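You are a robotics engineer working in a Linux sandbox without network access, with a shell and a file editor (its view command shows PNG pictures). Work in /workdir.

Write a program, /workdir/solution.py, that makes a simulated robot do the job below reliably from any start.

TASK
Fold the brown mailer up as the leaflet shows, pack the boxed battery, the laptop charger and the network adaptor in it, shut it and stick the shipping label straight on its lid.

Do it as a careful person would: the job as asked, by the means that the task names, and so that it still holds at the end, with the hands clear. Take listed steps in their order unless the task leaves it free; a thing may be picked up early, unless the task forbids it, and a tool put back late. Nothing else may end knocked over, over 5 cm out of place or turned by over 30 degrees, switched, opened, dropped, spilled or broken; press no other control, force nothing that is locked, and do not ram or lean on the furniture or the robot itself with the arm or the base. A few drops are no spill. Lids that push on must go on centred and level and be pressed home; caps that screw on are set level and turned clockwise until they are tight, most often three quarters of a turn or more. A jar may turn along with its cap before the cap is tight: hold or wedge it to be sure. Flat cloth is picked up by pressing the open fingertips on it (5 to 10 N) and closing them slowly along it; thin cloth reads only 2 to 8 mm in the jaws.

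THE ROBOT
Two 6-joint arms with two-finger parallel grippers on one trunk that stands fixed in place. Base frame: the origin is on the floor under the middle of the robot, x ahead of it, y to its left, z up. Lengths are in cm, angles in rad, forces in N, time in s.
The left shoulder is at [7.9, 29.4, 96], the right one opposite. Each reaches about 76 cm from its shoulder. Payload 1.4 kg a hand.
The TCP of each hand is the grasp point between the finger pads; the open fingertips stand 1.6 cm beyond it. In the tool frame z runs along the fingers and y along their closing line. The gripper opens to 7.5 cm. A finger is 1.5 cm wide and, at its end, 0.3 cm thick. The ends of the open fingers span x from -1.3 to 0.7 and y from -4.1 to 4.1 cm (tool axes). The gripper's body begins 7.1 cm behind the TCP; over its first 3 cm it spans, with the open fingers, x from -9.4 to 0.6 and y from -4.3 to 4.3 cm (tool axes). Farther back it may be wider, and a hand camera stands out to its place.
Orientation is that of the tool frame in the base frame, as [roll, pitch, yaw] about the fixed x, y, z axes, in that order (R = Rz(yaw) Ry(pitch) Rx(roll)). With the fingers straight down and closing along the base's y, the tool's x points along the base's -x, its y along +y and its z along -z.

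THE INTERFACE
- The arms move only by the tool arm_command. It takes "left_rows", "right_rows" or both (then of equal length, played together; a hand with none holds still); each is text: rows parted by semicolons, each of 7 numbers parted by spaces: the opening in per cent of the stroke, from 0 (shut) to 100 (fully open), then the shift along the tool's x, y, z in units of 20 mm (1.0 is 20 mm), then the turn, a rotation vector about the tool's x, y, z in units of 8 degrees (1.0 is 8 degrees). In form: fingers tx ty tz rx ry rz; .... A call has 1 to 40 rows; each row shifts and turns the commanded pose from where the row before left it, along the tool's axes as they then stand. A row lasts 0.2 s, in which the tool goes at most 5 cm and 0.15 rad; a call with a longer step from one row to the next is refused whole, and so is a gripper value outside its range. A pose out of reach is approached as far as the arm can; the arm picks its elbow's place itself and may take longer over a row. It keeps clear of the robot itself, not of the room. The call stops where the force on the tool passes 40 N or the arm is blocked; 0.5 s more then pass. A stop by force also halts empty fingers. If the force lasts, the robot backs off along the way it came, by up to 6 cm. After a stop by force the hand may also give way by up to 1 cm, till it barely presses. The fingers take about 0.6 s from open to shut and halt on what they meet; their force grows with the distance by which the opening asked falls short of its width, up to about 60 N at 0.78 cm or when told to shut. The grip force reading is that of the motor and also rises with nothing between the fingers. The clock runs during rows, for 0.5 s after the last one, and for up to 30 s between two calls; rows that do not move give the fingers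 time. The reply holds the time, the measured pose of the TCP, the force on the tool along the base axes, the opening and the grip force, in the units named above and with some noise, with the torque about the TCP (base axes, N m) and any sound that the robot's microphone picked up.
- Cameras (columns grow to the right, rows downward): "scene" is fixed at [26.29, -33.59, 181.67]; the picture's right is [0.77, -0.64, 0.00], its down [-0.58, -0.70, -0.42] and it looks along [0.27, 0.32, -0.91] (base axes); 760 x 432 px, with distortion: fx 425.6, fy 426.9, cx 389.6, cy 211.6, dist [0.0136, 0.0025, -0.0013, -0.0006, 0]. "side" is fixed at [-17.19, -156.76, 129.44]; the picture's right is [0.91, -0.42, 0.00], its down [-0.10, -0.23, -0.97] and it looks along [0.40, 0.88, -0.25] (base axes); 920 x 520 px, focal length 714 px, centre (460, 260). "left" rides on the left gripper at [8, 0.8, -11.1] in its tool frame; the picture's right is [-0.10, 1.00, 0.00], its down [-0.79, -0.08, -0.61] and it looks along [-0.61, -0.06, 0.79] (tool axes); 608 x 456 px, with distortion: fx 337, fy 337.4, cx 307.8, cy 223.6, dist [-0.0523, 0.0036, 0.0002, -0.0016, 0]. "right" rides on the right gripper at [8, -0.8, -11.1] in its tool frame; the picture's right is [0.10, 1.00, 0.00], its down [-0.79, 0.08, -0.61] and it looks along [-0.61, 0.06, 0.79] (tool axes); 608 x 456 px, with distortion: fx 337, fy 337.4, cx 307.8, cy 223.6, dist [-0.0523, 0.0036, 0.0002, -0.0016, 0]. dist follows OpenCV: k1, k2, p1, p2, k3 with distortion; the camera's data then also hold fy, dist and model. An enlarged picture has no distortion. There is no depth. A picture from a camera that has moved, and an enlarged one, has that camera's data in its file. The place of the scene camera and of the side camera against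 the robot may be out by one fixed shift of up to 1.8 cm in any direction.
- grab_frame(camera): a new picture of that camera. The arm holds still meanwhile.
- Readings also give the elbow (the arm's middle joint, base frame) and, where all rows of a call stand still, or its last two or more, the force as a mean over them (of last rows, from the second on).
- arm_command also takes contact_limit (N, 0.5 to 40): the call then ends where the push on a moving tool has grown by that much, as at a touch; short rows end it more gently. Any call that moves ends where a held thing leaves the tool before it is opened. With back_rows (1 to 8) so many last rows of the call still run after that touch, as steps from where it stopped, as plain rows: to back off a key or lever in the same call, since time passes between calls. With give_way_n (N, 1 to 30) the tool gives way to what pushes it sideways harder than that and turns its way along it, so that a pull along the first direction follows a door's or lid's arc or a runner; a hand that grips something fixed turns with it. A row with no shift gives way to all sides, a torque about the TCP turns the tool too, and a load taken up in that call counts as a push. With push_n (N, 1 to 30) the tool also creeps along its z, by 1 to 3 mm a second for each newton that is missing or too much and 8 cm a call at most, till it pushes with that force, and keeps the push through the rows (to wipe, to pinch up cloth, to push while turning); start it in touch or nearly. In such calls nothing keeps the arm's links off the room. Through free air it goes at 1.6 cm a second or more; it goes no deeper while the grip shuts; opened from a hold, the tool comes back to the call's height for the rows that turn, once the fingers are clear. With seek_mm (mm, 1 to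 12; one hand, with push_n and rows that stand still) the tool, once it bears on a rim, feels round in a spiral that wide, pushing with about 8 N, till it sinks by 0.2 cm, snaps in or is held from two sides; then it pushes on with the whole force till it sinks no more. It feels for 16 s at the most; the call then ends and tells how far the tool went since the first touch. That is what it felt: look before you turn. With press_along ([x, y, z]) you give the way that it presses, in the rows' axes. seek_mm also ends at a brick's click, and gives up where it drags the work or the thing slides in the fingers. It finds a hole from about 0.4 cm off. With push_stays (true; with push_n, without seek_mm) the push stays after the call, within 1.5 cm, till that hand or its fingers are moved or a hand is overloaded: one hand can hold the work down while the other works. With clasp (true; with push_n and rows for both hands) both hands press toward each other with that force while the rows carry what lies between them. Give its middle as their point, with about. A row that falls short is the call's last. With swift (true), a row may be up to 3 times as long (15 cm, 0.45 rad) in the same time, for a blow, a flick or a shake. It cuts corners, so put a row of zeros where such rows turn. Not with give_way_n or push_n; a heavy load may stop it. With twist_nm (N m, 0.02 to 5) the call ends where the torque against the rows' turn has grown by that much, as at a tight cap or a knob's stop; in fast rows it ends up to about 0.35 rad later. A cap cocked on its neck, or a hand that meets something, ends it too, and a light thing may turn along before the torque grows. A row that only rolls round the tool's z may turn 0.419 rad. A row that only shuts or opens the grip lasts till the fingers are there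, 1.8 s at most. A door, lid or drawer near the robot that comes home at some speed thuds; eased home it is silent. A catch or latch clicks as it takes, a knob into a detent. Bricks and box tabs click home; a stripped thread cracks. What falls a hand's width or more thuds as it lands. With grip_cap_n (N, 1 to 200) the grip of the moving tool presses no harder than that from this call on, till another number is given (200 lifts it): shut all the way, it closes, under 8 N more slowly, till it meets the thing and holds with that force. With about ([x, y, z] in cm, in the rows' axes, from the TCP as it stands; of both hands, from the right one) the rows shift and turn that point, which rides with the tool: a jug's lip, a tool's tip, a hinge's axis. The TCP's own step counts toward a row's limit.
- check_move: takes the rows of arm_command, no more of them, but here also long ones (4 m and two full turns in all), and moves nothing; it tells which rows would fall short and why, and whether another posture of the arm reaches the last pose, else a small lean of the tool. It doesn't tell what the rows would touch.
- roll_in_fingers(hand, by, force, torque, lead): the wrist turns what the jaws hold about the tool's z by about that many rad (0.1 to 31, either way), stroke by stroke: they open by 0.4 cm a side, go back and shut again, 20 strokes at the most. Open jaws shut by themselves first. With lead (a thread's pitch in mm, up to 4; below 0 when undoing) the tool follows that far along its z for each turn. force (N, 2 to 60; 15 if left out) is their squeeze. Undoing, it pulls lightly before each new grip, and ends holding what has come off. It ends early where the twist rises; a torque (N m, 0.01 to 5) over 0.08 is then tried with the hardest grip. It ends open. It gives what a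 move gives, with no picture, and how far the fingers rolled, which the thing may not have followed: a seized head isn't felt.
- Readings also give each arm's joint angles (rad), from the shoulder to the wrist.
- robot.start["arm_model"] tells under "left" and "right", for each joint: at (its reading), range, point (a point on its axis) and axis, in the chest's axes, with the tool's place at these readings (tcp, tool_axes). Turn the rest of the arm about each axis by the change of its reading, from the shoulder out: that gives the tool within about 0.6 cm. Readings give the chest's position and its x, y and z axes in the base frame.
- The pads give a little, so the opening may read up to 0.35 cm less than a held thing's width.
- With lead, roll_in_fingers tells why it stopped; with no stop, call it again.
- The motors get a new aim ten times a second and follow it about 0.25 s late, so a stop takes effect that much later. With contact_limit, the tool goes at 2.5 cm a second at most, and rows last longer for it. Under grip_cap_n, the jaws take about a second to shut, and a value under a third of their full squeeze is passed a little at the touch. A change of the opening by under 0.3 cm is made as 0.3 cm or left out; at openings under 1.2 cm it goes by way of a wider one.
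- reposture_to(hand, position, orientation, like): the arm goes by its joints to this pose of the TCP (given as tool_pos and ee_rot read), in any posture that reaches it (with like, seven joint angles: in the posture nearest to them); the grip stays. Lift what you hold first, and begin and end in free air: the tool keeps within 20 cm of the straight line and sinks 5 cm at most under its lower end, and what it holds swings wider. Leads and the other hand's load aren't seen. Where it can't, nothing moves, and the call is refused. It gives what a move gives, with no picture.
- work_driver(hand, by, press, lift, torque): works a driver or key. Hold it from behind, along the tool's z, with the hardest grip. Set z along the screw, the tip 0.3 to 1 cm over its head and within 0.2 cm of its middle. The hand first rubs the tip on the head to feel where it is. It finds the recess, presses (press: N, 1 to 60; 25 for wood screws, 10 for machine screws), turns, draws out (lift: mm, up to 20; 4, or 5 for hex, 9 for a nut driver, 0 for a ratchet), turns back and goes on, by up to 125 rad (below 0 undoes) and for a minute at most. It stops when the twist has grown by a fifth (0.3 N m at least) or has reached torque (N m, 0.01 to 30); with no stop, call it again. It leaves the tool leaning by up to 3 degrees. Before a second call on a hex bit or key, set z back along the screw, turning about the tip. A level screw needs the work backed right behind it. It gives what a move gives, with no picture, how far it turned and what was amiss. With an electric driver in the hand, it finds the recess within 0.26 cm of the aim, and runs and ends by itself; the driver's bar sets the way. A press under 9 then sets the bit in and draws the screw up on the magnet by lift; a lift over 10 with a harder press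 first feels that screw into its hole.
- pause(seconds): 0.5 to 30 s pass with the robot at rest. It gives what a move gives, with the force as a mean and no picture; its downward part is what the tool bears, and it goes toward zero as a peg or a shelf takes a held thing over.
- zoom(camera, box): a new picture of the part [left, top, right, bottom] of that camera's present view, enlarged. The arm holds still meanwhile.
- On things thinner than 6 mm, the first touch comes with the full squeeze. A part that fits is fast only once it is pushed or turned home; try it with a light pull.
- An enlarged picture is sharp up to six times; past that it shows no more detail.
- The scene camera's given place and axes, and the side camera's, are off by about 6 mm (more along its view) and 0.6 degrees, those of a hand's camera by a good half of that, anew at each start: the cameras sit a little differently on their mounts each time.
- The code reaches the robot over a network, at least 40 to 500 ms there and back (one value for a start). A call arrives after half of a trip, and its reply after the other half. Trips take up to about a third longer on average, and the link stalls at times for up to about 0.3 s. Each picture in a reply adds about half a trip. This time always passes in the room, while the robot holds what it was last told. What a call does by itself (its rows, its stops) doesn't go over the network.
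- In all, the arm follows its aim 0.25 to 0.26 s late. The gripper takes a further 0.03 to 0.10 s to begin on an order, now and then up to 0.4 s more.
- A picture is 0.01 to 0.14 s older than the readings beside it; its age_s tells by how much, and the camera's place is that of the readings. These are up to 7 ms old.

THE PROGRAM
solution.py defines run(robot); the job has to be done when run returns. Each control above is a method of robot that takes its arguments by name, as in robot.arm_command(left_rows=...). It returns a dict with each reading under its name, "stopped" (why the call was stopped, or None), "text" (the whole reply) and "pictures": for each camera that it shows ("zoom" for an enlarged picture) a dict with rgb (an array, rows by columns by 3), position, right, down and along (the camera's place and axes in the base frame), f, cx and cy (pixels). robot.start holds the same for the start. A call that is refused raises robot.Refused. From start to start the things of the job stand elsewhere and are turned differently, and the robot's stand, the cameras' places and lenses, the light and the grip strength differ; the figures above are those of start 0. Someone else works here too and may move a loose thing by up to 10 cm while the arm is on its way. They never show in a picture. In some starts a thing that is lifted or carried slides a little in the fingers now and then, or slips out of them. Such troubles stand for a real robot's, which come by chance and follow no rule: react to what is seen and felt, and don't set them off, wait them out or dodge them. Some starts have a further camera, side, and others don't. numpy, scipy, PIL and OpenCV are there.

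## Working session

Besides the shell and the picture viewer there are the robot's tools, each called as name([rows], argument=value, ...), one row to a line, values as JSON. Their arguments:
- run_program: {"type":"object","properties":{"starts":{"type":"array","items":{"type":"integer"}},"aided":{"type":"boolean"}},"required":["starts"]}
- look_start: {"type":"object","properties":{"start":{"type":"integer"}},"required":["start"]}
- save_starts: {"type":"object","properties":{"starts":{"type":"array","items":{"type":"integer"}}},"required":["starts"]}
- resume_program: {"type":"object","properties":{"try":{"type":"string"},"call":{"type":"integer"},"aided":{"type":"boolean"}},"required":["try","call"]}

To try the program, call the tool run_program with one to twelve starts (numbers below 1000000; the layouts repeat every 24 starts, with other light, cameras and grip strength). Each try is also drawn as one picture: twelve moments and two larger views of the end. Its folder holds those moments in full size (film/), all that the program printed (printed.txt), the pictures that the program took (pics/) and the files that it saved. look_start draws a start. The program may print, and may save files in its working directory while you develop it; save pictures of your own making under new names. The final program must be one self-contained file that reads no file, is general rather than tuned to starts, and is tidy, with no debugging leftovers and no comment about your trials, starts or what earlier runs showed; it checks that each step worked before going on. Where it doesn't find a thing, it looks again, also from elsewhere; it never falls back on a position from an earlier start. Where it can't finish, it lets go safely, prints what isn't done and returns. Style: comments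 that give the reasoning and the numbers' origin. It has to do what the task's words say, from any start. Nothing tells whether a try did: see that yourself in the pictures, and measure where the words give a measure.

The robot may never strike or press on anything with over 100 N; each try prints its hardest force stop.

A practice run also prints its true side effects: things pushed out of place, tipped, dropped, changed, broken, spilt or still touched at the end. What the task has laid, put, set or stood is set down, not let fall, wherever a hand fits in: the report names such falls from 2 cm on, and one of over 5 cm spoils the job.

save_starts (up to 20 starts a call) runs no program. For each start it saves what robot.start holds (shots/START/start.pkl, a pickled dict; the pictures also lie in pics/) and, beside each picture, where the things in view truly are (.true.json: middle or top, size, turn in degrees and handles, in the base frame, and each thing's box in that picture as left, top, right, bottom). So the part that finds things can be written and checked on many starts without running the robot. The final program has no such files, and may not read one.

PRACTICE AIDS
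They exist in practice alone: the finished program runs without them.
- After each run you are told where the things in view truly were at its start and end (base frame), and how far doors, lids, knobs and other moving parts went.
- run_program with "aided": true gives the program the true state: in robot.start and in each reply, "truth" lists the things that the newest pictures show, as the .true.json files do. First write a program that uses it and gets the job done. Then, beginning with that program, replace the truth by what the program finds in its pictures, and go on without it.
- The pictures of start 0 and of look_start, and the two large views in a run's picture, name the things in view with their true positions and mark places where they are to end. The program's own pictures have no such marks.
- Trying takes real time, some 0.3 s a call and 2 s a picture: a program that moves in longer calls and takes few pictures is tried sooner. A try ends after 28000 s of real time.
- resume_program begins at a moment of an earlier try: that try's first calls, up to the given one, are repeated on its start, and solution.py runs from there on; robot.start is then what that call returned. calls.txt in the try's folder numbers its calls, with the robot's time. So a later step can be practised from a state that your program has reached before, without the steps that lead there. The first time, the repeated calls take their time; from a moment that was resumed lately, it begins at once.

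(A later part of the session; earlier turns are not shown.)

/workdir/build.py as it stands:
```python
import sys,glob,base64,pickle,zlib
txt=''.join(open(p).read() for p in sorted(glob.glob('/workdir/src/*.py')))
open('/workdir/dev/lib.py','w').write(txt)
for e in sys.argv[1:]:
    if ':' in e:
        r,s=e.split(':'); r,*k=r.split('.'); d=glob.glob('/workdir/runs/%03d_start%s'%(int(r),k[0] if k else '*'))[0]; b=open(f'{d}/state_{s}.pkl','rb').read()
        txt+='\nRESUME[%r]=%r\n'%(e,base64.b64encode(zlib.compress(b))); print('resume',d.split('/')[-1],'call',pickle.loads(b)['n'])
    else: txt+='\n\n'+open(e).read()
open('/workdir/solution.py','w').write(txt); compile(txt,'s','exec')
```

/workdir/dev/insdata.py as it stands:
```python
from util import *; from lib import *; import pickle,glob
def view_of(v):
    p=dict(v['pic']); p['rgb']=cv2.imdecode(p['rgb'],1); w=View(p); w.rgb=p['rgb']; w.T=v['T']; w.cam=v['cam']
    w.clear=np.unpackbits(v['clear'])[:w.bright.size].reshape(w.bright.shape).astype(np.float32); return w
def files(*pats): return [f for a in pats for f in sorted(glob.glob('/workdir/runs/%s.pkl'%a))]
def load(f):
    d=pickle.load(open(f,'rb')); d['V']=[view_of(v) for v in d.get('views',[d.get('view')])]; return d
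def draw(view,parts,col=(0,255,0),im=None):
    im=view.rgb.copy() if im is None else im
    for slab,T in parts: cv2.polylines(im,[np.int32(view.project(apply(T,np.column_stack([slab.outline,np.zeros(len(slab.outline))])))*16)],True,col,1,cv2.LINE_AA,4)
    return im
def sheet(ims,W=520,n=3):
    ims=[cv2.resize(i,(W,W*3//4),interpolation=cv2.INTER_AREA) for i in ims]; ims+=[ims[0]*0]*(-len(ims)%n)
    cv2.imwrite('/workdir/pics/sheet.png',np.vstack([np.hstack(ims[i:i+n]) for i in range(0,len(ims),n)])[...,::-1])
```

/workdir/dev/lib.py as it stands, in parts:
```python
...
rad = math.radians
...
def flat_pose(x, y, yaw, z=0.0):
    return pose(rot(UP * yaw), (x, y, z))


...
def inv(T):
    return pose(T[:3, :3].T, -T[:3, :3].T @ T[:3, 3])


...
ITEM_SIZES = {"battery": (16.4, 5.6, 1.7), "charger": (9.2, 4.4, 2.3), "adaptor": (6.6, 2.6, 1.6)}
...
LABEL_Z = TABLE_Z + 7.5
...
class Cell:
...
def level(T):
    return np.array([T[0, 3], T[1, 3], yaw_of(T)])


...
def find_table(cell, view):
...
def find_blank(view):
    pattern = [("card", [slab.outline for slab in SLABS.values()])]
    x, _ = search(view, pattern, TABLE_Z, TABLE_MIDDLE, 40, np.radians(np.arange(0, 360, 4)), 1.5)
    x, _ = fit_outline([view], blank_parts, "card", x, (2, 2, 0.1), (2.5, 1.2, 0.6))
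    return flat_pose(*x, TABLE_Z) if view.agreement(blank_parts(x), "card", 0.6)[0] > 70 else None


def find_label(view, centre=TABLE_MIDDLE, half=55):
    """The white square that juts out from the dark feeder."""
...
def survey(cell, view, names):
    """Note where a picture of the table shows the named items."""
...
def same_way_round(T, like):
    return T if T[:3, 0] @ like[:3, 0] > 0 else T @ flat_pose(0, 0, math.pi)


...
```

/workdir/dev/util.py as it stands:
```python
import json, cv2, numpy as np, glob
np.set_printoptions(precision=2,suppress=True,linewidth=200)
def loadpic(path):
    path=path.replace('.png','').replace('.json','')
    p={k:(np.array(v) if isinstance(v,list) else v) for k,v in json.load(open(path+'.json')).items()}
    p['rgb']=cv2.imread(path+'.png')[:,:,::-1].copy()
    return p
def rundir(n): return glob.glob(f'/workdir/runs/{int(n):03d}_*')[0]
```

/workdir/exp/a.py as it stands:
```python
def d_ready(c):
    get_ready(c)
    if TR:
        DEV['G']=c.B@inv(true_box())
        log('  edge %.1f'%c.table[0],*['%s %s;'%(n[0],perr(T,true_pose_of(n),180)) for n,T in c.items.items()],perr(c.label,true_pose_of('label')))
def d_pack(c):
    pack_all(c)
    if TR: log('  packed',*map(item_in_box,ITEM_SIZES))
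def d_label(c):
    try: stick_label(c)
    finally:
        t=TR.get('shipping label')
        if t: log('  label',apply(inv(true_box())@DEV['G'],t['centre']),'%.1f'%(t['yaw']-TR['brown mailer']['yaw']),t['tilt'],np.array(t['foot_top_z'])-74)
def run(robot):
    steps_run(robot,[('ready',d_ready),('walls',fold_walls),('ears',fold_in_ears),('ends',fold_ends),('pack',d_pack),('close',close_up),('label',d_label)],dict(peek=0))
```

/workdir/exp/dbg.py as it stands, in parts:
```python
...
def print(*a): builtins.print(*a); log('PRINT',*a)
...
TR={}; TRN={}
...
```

```bash
cd /workdir; ls runs | tail -3; ls runs/115_start0
cat > dev/t6.py <<'E'
from insdata import *; import lib,sys
class F: pass
NM={'battery':'boxed battery','charger':'laptop charger','adaptor':'network adaptor'}
def run1(f,show=False):
    d=pickle.load(open(f,'rb')); TR=d['TR']; k=int(f.split('start')[1].split('/')[0])
    c=Cell.__new__(Cell); c.B=None; c.items={}; c.label=None; c.packed=[]; c.leaflet=[]
    P=lambda n,z=74.: flat_pose(*TR[n]['centre'][:2],rad(TR[n]['yaw']),z)
    for i,v in enumerate(d['views']):
        view=view_of(v); view.whole=v['whole']
        if c.B is None and view.whole: find_table(c,view); c.B=find_blank(view)
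        if c.label is None: c.label=find_label(view)
        if c.label is not None: survey(c,view,ITEM_SIZES)
        if c.B is not None and c.label is not None and len(c.items)==3: break
    G=c.B@inv(P('brown mailer')); row=[]
    for n in ITEM_SIZES:
        if n in c.items: T=G@P(NM[n]); e=level(inv(T)@same_way_round(c.items[n],T))*(1,1,57.3); row.append('%s %s'%(n[0],e.round(1)))
        else: row.append(n+' MISSING')
    print(k,'views',i+1,*row,'label?' if c.label is None else (level(inv(G@P('shipping label',LABEL_Z))@c.label)*(1,1,57.3)).round(1))
if __name__=='__main__':
    for f in sorted(glob.glob('/workdir/runs/11[56]_*/sv.pkl')): run1(f)
E
dev/py dev/t6.py
```

```text
115_start7
115_start8
115_start9
calls.txt
film
film.png
pics
printed.txt
solution.py
sv.pkl
0 views 4 b [ 1.2 -1.  -0.8] c [-1.  -0.4  2.2] a [-0.5  0.1  3. ] [ 0.1  0.3 -3. ]
1 views 2 b [0.5 0.3 0.1] c [-0.2  0.  -1. ] a [-0.1 -0.4 -0.7] [-0.4  0.6  0.4]
10 views 1 b [-0.7 -0.4 -1.3] c [-0.2  0.3 -0.8] a [-0.4 -0.4 -1. ] [ 0.3 -0.2 -0.7]
11 views 1 b [0.2 0.4 0.2] c [0.3 0.  2.7] a [-0.   0.1  1. ] [-0.4  0.1  0.8]
2 views 4 b [ 0.3 -0.1  1.4] c [ 0.2 -0.6 -0.1] a [ 0.  -0.3  1.7] [-0.5  0.2  4.2]
3 views 1 b [-0.4  0.6 -0.8] c [-0.1  0.9 -1.1] a [-0.1  0.6 -1.7] [-0.8 -0.   3.2]
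4 views 1 b [ 0.4 -0.2  0.8] c [0.  0.1 0.1] a [ 0.3  0.2 -0.2] [-0.6 -0.   1.8]
5 views 4 b [-0.4 -0.2  0.9] c [ 0.1  0.8 -0.3] a [ 0.1  0.4 -0. ] [-0.7 -0.3  0.4]
6 views 1 b [ 0.4 -0.   0.6] c [-0.6 -0.2  4.2] a [ 0.4  0.3 -0.2] [-0.8  0.1  0.3]
7 views 1 b [ 0.2  0.4 -0.1] c [-0.1 -0.3  0.2] a [-0.2  0.1  0.4] [-0.2 -0.5  1.6]
8 views 1 b [ 0.5 -0.1 -0. ] c [ 0.1  0.3 -0.1] a [-0.2 -0.4 -7.1] [ 0.2 -0.3 -0.3]
9 views 2 b [-0.  -0.2  0.8] c [0.6 0.1 4.1] a [-0.   0.1  0. ] [-0.5 -0.1  0.4]
```

```bash
cd /workdir; python3 build.py exp/dbg.py exp/trk.py exp/a.py; cat src/48_track.py src/50_hand.py
```

```text
# ---------------------------------------------------------------------------
# Seeing where the mailer lies and how far its creases are folded
# ---------------------------------------------------------------------------
TRAVEL = {"front": (0, 100), "back": (0, 100), "lid": (-40, 92), "flap": (-10, 110), "ear": (-25, 115),
          "outer": (0, 90), "inner": (0, 92), "wing": (-10, 110)}
# Where a hand's camera looks from, in the mailer's frame: along its length, and into it from the front.
EYES = ((40, -6, 26), (18, -19, 36))


def covered(views, parts):
    """The cardboard that the parts cover in some pictures, less all else that they cover (cm2)."""
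    return sum(np.vdot(view.shadow(parts), view.maps["brown"] * view.clear) / view.scale(parts[0][1][:3, 3]) ** 2
               for view in views)


def likeness(views, B, angles):
    parts = mailer_parts(B, angles)
    return covered(views, parts) + sum(view.edge_support(parts) for view in views)


def fit_mailer(views, B, angles, free, reaches):
    """Refine a state that is nearly right. Any crease may have given a little, the free ones a lot."""
    def state(x):
        return flat_pose(*x[:3], TABLE_Z), dict(zip(CREASES, x[3:]))

    x = np.concatenate([level(B), [angles[name] for name in CREASES]])
    sigma = [1, 1, 0.08] + [6 if name in free else 1.0 for name in CREASES]
    return state(fit_outline(views, lambda x: mailer_parts(*state(x)), "brown", x, sigma, reaches)[0])


def place_mailer(view, B, angles):
    """The mailer's pose from the scene camera alone, even if it has been pushed or turned a good way.
    From so far off a shift on the table is a plain shift in the picture."""
    shrink, middle, best = view.scale(B[:3, 3]) / 1.5, apply(B, (0, 3, 0)), (-np.inf, B)

    def small(image):
        return cv2.resize(image, None, fx=1 / shrink, fy=1 / shrink, interpolation=cv2.INTER_AREA)

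    brown = np.pad(small(view.maps["brown"] * view.clear), 24)
    for turn in np.radians(np.arange(-48, 49, 4)):
        turned = about(middle, UP * turn) @ B
        _, top, _, corner = cv2.minMaxLoc(cv2.matchTemplate(brown, small(view.shadow(mailer_parts(turned, angles))), cv2.TM_CCORR))
        ray = view.rays(view.project(middle)[None] + (np.array(corner) - 24) * shrink)[0]
        step = view.T[:3, 3] + ray * (middle[2] - view.T[2, 3]) / ray[2] - middle
        best = max(best, (top, shifted(turned, step)), key=lambda option: option[0])
    near, far = (fit_mailer([view], T, angles, (), (2.5, 1.2, 0.6))[0] for T in (B, best[1]))
    # A panel that isn't folded as expected would also fit a little better elsewhere.
    return far if likeness([view], far, angles) > likeness([view], near, angles) + 25 else near


def scan_creases(views, B, expected, creases):
    """Try the creases over their whole travel. One that doesn't show stays as it was expected."""
    def settings(name, step):
        # The top of an end wall is so narrow that its two creases count as one.
        low, high = TRAVEL[name.split()[-1]]
        return [dict.fromkeys([name, name.replace("inner", "top")], a) for a in np.arange(low, high + 1.0, step)]

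    def worth(angles):
        return likeness(views, B, angles) - 0.25 * sum(min(abs(angles[name] - expected[name]), 30) for name in creases)

    def one_by_one(angles):
        for name in creases:
            angles = max([angles] + [{**angles, **setting} for setting in settings(name, 5)], key=worth)
        return angles

    options = [one_by_one(expected)]
    for a, b in (("back", "lid"), ("lid", "flap"), ("left outer", "left inner"), ("right outer", "right inner")):
        if a in creases and b in creases:
            grid = [{**options[0], **first, **second} for first in settings(a, 10) for second in settings(b, 10)]
            grid.sort(key=lambda angles: -covered(views, mailer_parts(B, angles)))
            options.append(one_by_one(max(grid[:15], key=worth)))
    return max(options, key=worth)


def track(views, B, angles, creases):
    B = place_mailer(views[0], B, angles)
    B = fit_mailer(views, B, angles, creases, (1.2, 0.6))[0]
    angles = scan_creases(views, B, angles, [name for name in CREASES if name in creases and "top" not in name])
    return fit_mailer(views, B, angles, creases, (1.0, 0.5, 0.4))


def watch(cell, side, eye):
    """A hand's picture of the mailer from about this place, or None if the arm can't get there."""
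    gap, best = cell.clearance(side, 0), (1.5, None)
    eye, target = apply(cell.B, np.multiply([eye, (3, 2, 7)], (1 if side == "right" else -1, 1, 1)))
    for roll in np.radians(np.arange(0, 360, 20)):
        # What the fingers leave free of the picture lies 24 degrees off their direction.
        R = frame(target - eye, UP) @ rot(UP * roll) @ rot(Y * rad(24))
        T = pose(R, eye - R @ (8, 0, -11.1))
        q, room = solve_arm(side, T)
        worth = min(15 * room, gap(q) - 2, 4) + 0.3 * abs(math.cos(roll))
        if room > 0.1 and worth > best[0]:
            best = (worth, T)
    if best[1] is not None:
        cell.go(side, best[1], 0, margin=3, speed=25)
        return cell.look_from(side)


def views_of_load(cell, side, eye):
    """Pictures of what one hand holds over the mailer, from above and from the other hand.
    Each is put right by the mailer in it, so no error of a camera or an arm is left between the two."""
    views = [cell.look_down(square_round(cell.B @ pose(p=UP * 8), 17)), watch(cell, OTHER[side], eye)]
    cell.go_home(OTHER[side])
    views = [view for view in views if view is not None]
    for view in views:
        view.T = cell.B @ inv(fit_mailer([view], cell.B, cell.angles, (), (1.2, 0.6, 0.4))[0]) @ view.T
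    return views


def inspect(cell, creases):
    """Bring the mailer's place up to date, and the angles of some creases."""
    free = [side for side in SIDES if not cell.arms.push[side].any() and side not in (cell.pinching, cell.holding)]
    for side in free:
        cell.go_home(side)
    views = [cell.look_down(square_round(cell.B @ pose(p=(0, 5, 4)), 29))]
    # The hands go round the mailer where it truly is.
    cell.B = place_mailer(views[0], cell.B, cell.angles)
    for side in free if creases else ():
        views += [watch(cell, side, eye) for eye in EYES[:3 - len(free)]]
        cell.go_home(side)
    views = [view for view in views if view is not None]
    B, angles = track(views, cell.B, cell.angles, creases)
    audit(cell, views, B, angles, creases)
    if sum(view.agreement(mailer_parts(B, angles), "brown", 0.5)[0] for view in views) < 25:
        raise Trouble("the mailer does not look as it should")
    cell.B, cell.angles = B, angles


# ---------------------------------------------------------------------------
# Working at the mailer. It is symmetric, so every move is written for the
# right hand in the mailer's frame and is mirrored for the left one. The leans
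# come from a search for the most room between hand, panels and joint limits.
# ---------------------------------------------------------------------------
MIRROR, FLIP = np.diag([-1.0, 1, 1, 1]), np.diag([1.0, -1, 1, 1])
X, Y = np.eye(3)[:2]
UPRIGHT = {"front": 89, "back": 89}


def axes(tx, ty, az):
    """A lean: the fingers point down, swung tx degrees toward +X and ty toward +Y;
    the camera stands toward the front (az = 0), the right (90) or the left (-90)."""
    return rot([rad(ty), -rad(tx), 0]) @ frame(-UP, [math.sin(rad(az)), -math.cos(rad(az)), 0])


def tool(point, lean, tip=TIP):
    """The tool's pose that brings a point of it, by default the fingertips, to a point."""
    R = axes(*lean) if np.ndim(lean) == 1 else lean
    return pose(R, point - R @ tip)


def one_finger(point, lean, opening, toward):
    """The same for the pad of the finger that stands toward a direction."""
    return tool(point, lean, TIP + Y * opening * STROKE / 2 * np.sign(tool(point, lean)[:3, 1] @ toward))


def on_panel(name, point, angles):
    return apply(panel_frames(angles)[name], point)


def mirror(side, T):
    return T if side == "right" else MIRROR @ T @ FLIP


class Hand:
    def __init__(self, cell, side):
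        self.cell, self.arms, self.side = cell, cell.arms, side

    @property
    def other(self):
        return Hand(self.cell, OTHER[self.side])

    @property
    def aim(self):
        return mirror(self.side, inv(self.cell.B) @ self.arms.aim[self.side])

    @property
    def at(self):
        return mirror(self.side, inv(self.cell.B) @ self.arms.at(self.side))

    def lag(self, tip=TIP):
        return apply(self.aim, tip) - apply(self.at, tip)

    def own(self, part):
        return self.side + " " + part

    def placed(self, waypoint):
        if not isinstance(waypoint, tuple):
            return self.cell.B @ mirror(self.side, waypoint)
        T, push, *opening = waypoint
        if push is not None:
            push = np.reshape(push, (-1, 3))
            push = push * (1 if self.side == "right" else np.array([[-1, 1, 1], [1, -1, -1]])[:len(push)])
            push = (push @ self.cell.B[:3, :3].T).ravel()
        return (self.placed(T), push, *opening)

    def move(self, waypoints, speed=15, opening=None, **options):
        self.arms.move(self.side, [self.placed(w) for w in waypoints], speed, opening, **options)

    def go(self, T, opening, **options):
        if solve_arm(self.side, self.placed(T))[1] < 0:
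            self.cell.needs.append((self.side, T))  # the next try begins by making room for it
        self.cell.go(self.side, self.placed(T), opening, **options)

    def set_opening(self, opening, rows=3, **options):
        self.arms.set_opening(self.side, opening, rows, **options)

    def draw_off(self, step, speed=12):
        """Take the push off, then step away."""
        self.move([self.aim, shifted(self.aim, step)], speed)

    def leave(self, step):
        self.draw_off(step)
        self.cell.go_home(self.side)

    def press(self, T, force, opening=0, above=4):
        """Hold the card down on the table with the fingertips."""
        self.go(shifted(T, UP * above), opening, margin=1.5)
        self.move([shifted(T, UP * 1.2), T, (T, -force * UP)], 6)


class Fold:
    """Turning a crease with fingertips that bear on one point of a panel beyond it. The moment (N cm) is what
    the crease resists with at a right angle. Card springs back to about 0.57 of the angle it was bent to."""

    def __init__(self, crease, panel, point, leans, moment, rest=(), tip=TIP):
        self.crease, self.panel, self.point, self.leans, self.tip = crease, panel, point, leans, tip
        self.rest = dict(rest)
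        _, pivot, axis, _ = PANELS[crease]
        self.force = moment / abs(np.cross([*axis, 0], np.subtract(point, [*pivot, 0]))[2])

    def frame(self, angle):
        return panel_frames({**self.rest, self.crease: angle})[self.panel]

    def pose(self, angle):
        point = apply(self.frame(angle), self.point)
        point[2] = max(point[2], 0.25)
        return tool(point, between(angle, list(self.leans), list(self.leans.values())), self.tip)

    def at(self, angle, effort):
        return self.pose(angle), self.frame(angle)[:3, 2] * self.force * effort

    def sweep(self, *marks):
        """Waypoints every 6 degrees through marks of (angle, share of the moment)."""
        return [self.at(*mark) for a, b in zip(marks, marks[1:])
                for mark in np.linspace(a, b, int(abs(b[0] - a[0]) / 6) + 2)]

    def lead(self, hand, first, last, efforts, most=14):
        """A sweep in stages, each of which adds to the push what the hand lagged behind in the one before."""
        extra = np.zeros(3)

        def pushed(angle):
            T, push = self.at(angle, np.interp(angle, *efforts))
            push = push + self.frame(angle)[:3, :3] @ extra
            return T, push * min(1, most / np.linalg.norm(push))

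        stages = np.linspace(first, last, math.ceil(abs(last - first) / 15) + 1)
        for a, b in zip(stages, stages[1:]):
            for attempt in range(3):
                hand.move([pushed(c) for c in (np.linspace(a, b, 4)[1:] if attempt == 0 else [b])], 8)
                lag = hand.lag(self.tip) @ self.frame(b)[:3, :3]
                extra += 2 * (lag - np.clip(lag, -0.15, 0.15))
                if np.linalg.norm(lag) < 0.6:
                    break


def until(cell, what, done, attempt, look, tries=3):
    """Do a step, look at what came of it, and do it again if need be."""
    for count in range(tries):
        try:
            attempt(count)
        except Trouble as trouble:
            note("again", what, trouble)
            cell.back_off()
        look()
        if done():
            return
    raise Trouble("could not " + what)


def fold_until(cell, what, least, others, attempt, tries=3):
    """The same for a step that has to leave some creases at no less than some angles, and may move others."""
    def done():
        return least() if callable(least) else all(cell.angles[name] >= angle for name, angle in least.items())

    def with_room(count):
        if count:
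            make_room(cell, cell.needs)
        attempt(count)

    until(cell, what, done, with_room, lambda: inspect(cell, others if callable(least) else [*least, *others]), tries)
```

run_program(starts=[2,4], aided=true)

```text
start 2: the program ran to its end; ended at 1180 s after 557 calls; force stops 0; side effects: sp box front is still touched; picture: runs/116_start2/film.png
truly, at the start (base frame, cm): brown mailer middle [40.6, 6.5, 74.1], turned -86.0 degrees; boxed battery middle [58.7, 35.0, 74.8], turned -123.0 degrees; brown mailer inside top [41.0, 6.5, 74.3], turned -86.0 degrees; laptop charger middle [39.9, 42.4, 75.1], turned -35.0 degrees; network adaptor middle [54.7, -20.4, 74.8], turned 161.0 degrees; shipping label middle [64.8, -32.1, 81.5], turned -76.0 degrees; brown mailer left inner wall middle [39.2, 28.3, 74.1], turned to 0.0 degrees (shut 90.0, open 0.0); brown mailer right inner wall middle [42.0, -15.3, 74.1], turned to 0.0 degrees (shut 90.0, open 0.0); brown mailer left wall top middle [39.4, 24.4, 74.1], turned to 0.0 degrees (shut 90.0, open 0.0); brown mailer left front ear middle [31.4, 18.1, 74.1], turned to -0.0 degrees (shut 90.0, open 0.0); brown mailer right wall top middle [41.8, -11.5, 74.1], turned to 0.0 degrees (shut 90.0, open 0.0); brown mailer left outer wall middle [39.7, 20.5, 74.1], turned to -0.0 degrees (shut 90.0, open 0.0); brown mailer right front ear middle [33.0, -6.2, 74.1], turned to -0.0 degrees (shut 90.0, open 0.0); brown mailer right outer wall middle [41.5, -7.5, 74.1], turned to -0.0 degrees (shut 90.0, open 0.0)
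truly, at the end (base frame, cm): brown mailer middle [40.7, 0.7, 74.2], turned -89.0 degrees; boxed battery middle [57.2, 44.3, 74.8], turned 135.0 degrees; brown mailer inside top [41.1, 0.7, 74.3], turned -89.0 degrees; laptop charger middle [39.1, 50.7, 75.1], turned 0.0 degrees; network adaptor middle [54.0, -38.7, 74.8], turned 136.0 degrees; shipping label middle [64.8, -32.1, 81.5], turned -76.0 degrees; brown mailer right front ear middle [38.0, -9.5, 77.7], turned to 88.4 degrees (shut 90.0, open 0.0); brown mailer front wall middle [35.7, 0.5, 77.8], turned to 88.0 degrees (shut 90.0, open 0.0); brown mailer right back ear middle [43.7, -9.3, 77.7], turned to 90.0 degrees (shut 90.0, open 0.0); brown mailer right outer wall middle [41.0, -12.4, 76.6], turned to 42.4 degrees (shut 90.0, open 0.0); brown mailer right wall top middle [41.0, -15.3, 79.3], turned to 1.1 degrees (shut 90.0, open 0.0); brown mailer back wall middle [45.7, 0.8, 77.8], turned to 88.5 degrees (shut 90.0, open 0.0); brown mailer right lid wing middle [46.3, -11.1, 86.1], turned to -0.6 degrees (shut 90.0, open 0.0); brown mailer right inner wall middle [41.1, -18.1, 82.0], turned to 1.1 degrees (shut 90.0, open 0.0); brown mailer lid middle [46.0, 0.8, 86.2], turned to -1.2 degrees (shut 90.0, open 0.0); brown mailer left front ear middle [37.6, 10.6, 77.7], turned to 89.4 degrees (shut 90.0, open 0.0)
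truly, parts that move: brown mailer left inner wall turns from 90 (shut) to 0 (open) degrees: 0 at the start, -0.1 to 111.6 on the way, 86.8 at the end; brown mailer right inner wall turns from 90 (shut) to 0 (open) degrees: 0 at the start, 0 to 6.6 on the way, 1.1 at the end; brown mailer left wall top turns from 90 (shut) to 0 (open) degrees: 0 at the start, -0.4 to 92.8 on the way, 92.7 at the end; brown mailer left front ear turns from 90 (shut) to 0 (open) degrees: -0 at the start, -7.2 to 156.3 on the way, 89.4 at the end; brown mailer right wall top turns from 90 (shut) to 0 (open) degrees: 0 at the start, 0 to 7.3 on the way, 1.1 at the end; brown mailer left outer wall turns from 90 (shut) to 0 (open) degrees: -0 at the start, -0 to 90.4 on the way, 89.6 at the end; brown mailer right front ear turns from 90 (shut) to 0 (open) degrees: -0 at the start, -7.2 to 154.1 on the way, 88.4 at the end; brown mailer right outer wall turns from 90 (shut) to 0 (open) degrees: -0 at the start, -0 to 87 on the way, 42.4 at the end

start 4: the program ran to its end; ended at 1808 s after 828 calls; force stops 0; side effects: none; picture: runs/116_start4/film.png
truly, at the start (base frame, cm): brown mailer middle [45.3, 2.2, 74.1], turned -81.0 degrees; boxed battery middle [56.8, 41.1, 74.8], turned -91.0 degrees; brown mailer inside top [45.7, 2.2, 74.3], turned -81.0 degrees; laptop charger middle [33.1, 35.3, 75.1], turned 85.0 degrees; network adaptor middle [58.2, -16.3, 74.8], turned 33.0 degrees; shipping label middle [58.4, -30.0, 81.5], turned -102.0 degrees; brown mailer left front ear middle [35.1, 12.9, 74.1], turned to -0.0 degrees (shut 90.0, open 0.0); brown mailer left inner wall middle [42.0, 23.8, 74.1], turned to 0.0 degrees (shut 90.0, open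 0.0); brown mailer left wall top middle [42.6, 19.9, 74.1], turned to 0.0 degrees (shut 90.0, open 0.0); brown mailer left outer wall middle [43.2, 16.0, 74.1], turned to -0.0 degrees (shut 90.0, open 0.0); brown mailer left back ear middle [51.7, 15.4, 74.1], turned to 0.0 degrees (shut 90.0, open 0.0); brown mailer front wall middle [36.8, 0.9, 74.1], turned to -0.0 degrees (shut 90.0, open 0.0); brown mailer left lid wing middle [60.1, 16.4, 74.1], turned to 0.0 degrees (shut 90.0, open 0.0); brown mailer back wall middle [53.7, 3.4, 74.1], turned to -0.0 degrees (shut 90.0, open 0.0); brown mailer right inner wall middle [48.5, -19.5, 74.1], turned to 0.0 degrees (shut 90.0, open 0.0); brown mailer right front ear middle [38.8, -11.1, 74.1], turned to -0.0 degrees (shut 90.0, open 0.0)
truly, at the end (base frame, cm): brown mailer middle [39.9, 0.3, 74.1], turned -90.0 degrees; boxed battery middle [40.1, 0.4, 75.1], turned 89.0 degrees; brown mailer inside top [40.3, 0.3, 74.3], turned -90.0 degrees; laptop charger middle [39.7, 2.7, 77.1], turned -91.0 degrees; network adaptor middle [40.8, -4.5, 76.8], turned 0.0 degrees; shipping label middle [58.4, -30.0, 81.5], turned -102.0 degrees; brown mailer left wall top middle [40.0, 10.3, 81.4], turned to 90.7 degrees (shut 90.0, open 0.0); brown mailer right wall top middle [39.8, -9.8, 81.4], turned to 90.7 degrees (shut 90.0, open 0.0); brown mailer left front ear middle [37.2, 10.3, 77.7], turned to 89.4 degrees (shut 90.0, open 0.0); brown mailer right front ear middle [37.0, -9.7, 77.7], turned to 89.4 degrees (shut 90.0, open 0.0); brown mailer left outer wall middle [40.0, 10.6, 77.8], turned to 89.6 degrees (shut 90.0, open 0.0); brown mailer right outer wall middle [39.8, -10.1, 77.8], turned to 89.6 degrees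 (shut 90.0, open 0.0); brown mailer left inner wall middle [40.0, 9.9, 77.9], turned to 88.7 degrees (shut 90.0, open 0.0); brown mailer right inner wall middle [39.8, -9.4, 77.9], turned to 88.8 degrees (shut 90.0, open 0.0); brown mailer left lid wing middle [40.2, 9.5, 78.6], turned to 89.2 degrees (shut 90.0, open 0.0); brown mailer right lid wing middle [40.1, -9.0, 78.6], turned to 89.2 degrees (shut 90.0, open 0.0)
truly, parts that move: brown mailer left front ear turns from 90 (shut) to 0 (open) degrees: -0 at the start, -7.1 to 156.2 on the way, 89.4 at the end; brown mailer left inner wall turns from 90 (shut) to 0 (open) degrees: 0 at the start, 0 to 112 on the way, 88.7 at the end; brown mailer left wall top turns from 90 (shut) to 0 (open) degrees: 0 at the start, 0 to 91.2 on the way, 90.7 at the end; brown mailer left outer wall turns from 90 (shut) to 0 (open) degrees: -0 at the start, -0 to 90.4 on the way, 89.6 at the end; brown mailer left back ear turns from 90 (shut) to 0 (open) degrees: 0 at the start, -32.7 to 145.2 on the way, 89.4 at the end; brown mailer front wall turns from 90 (shut) to 0 (open) degrees: -0 at the start, -0 to 139.9 on the way, 89.3 at the end; brown mailer left lid wing turns from 90 (shut) to 0 (open) degrees: 0 at the start, -0.8 to 125.3 on the way, 89.2 at the end; brown mailer back wall turns from 90 (shut) to 0 (open) degrees: -0 at the start, -0 to 149.9 on the way, 91 at the end
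```

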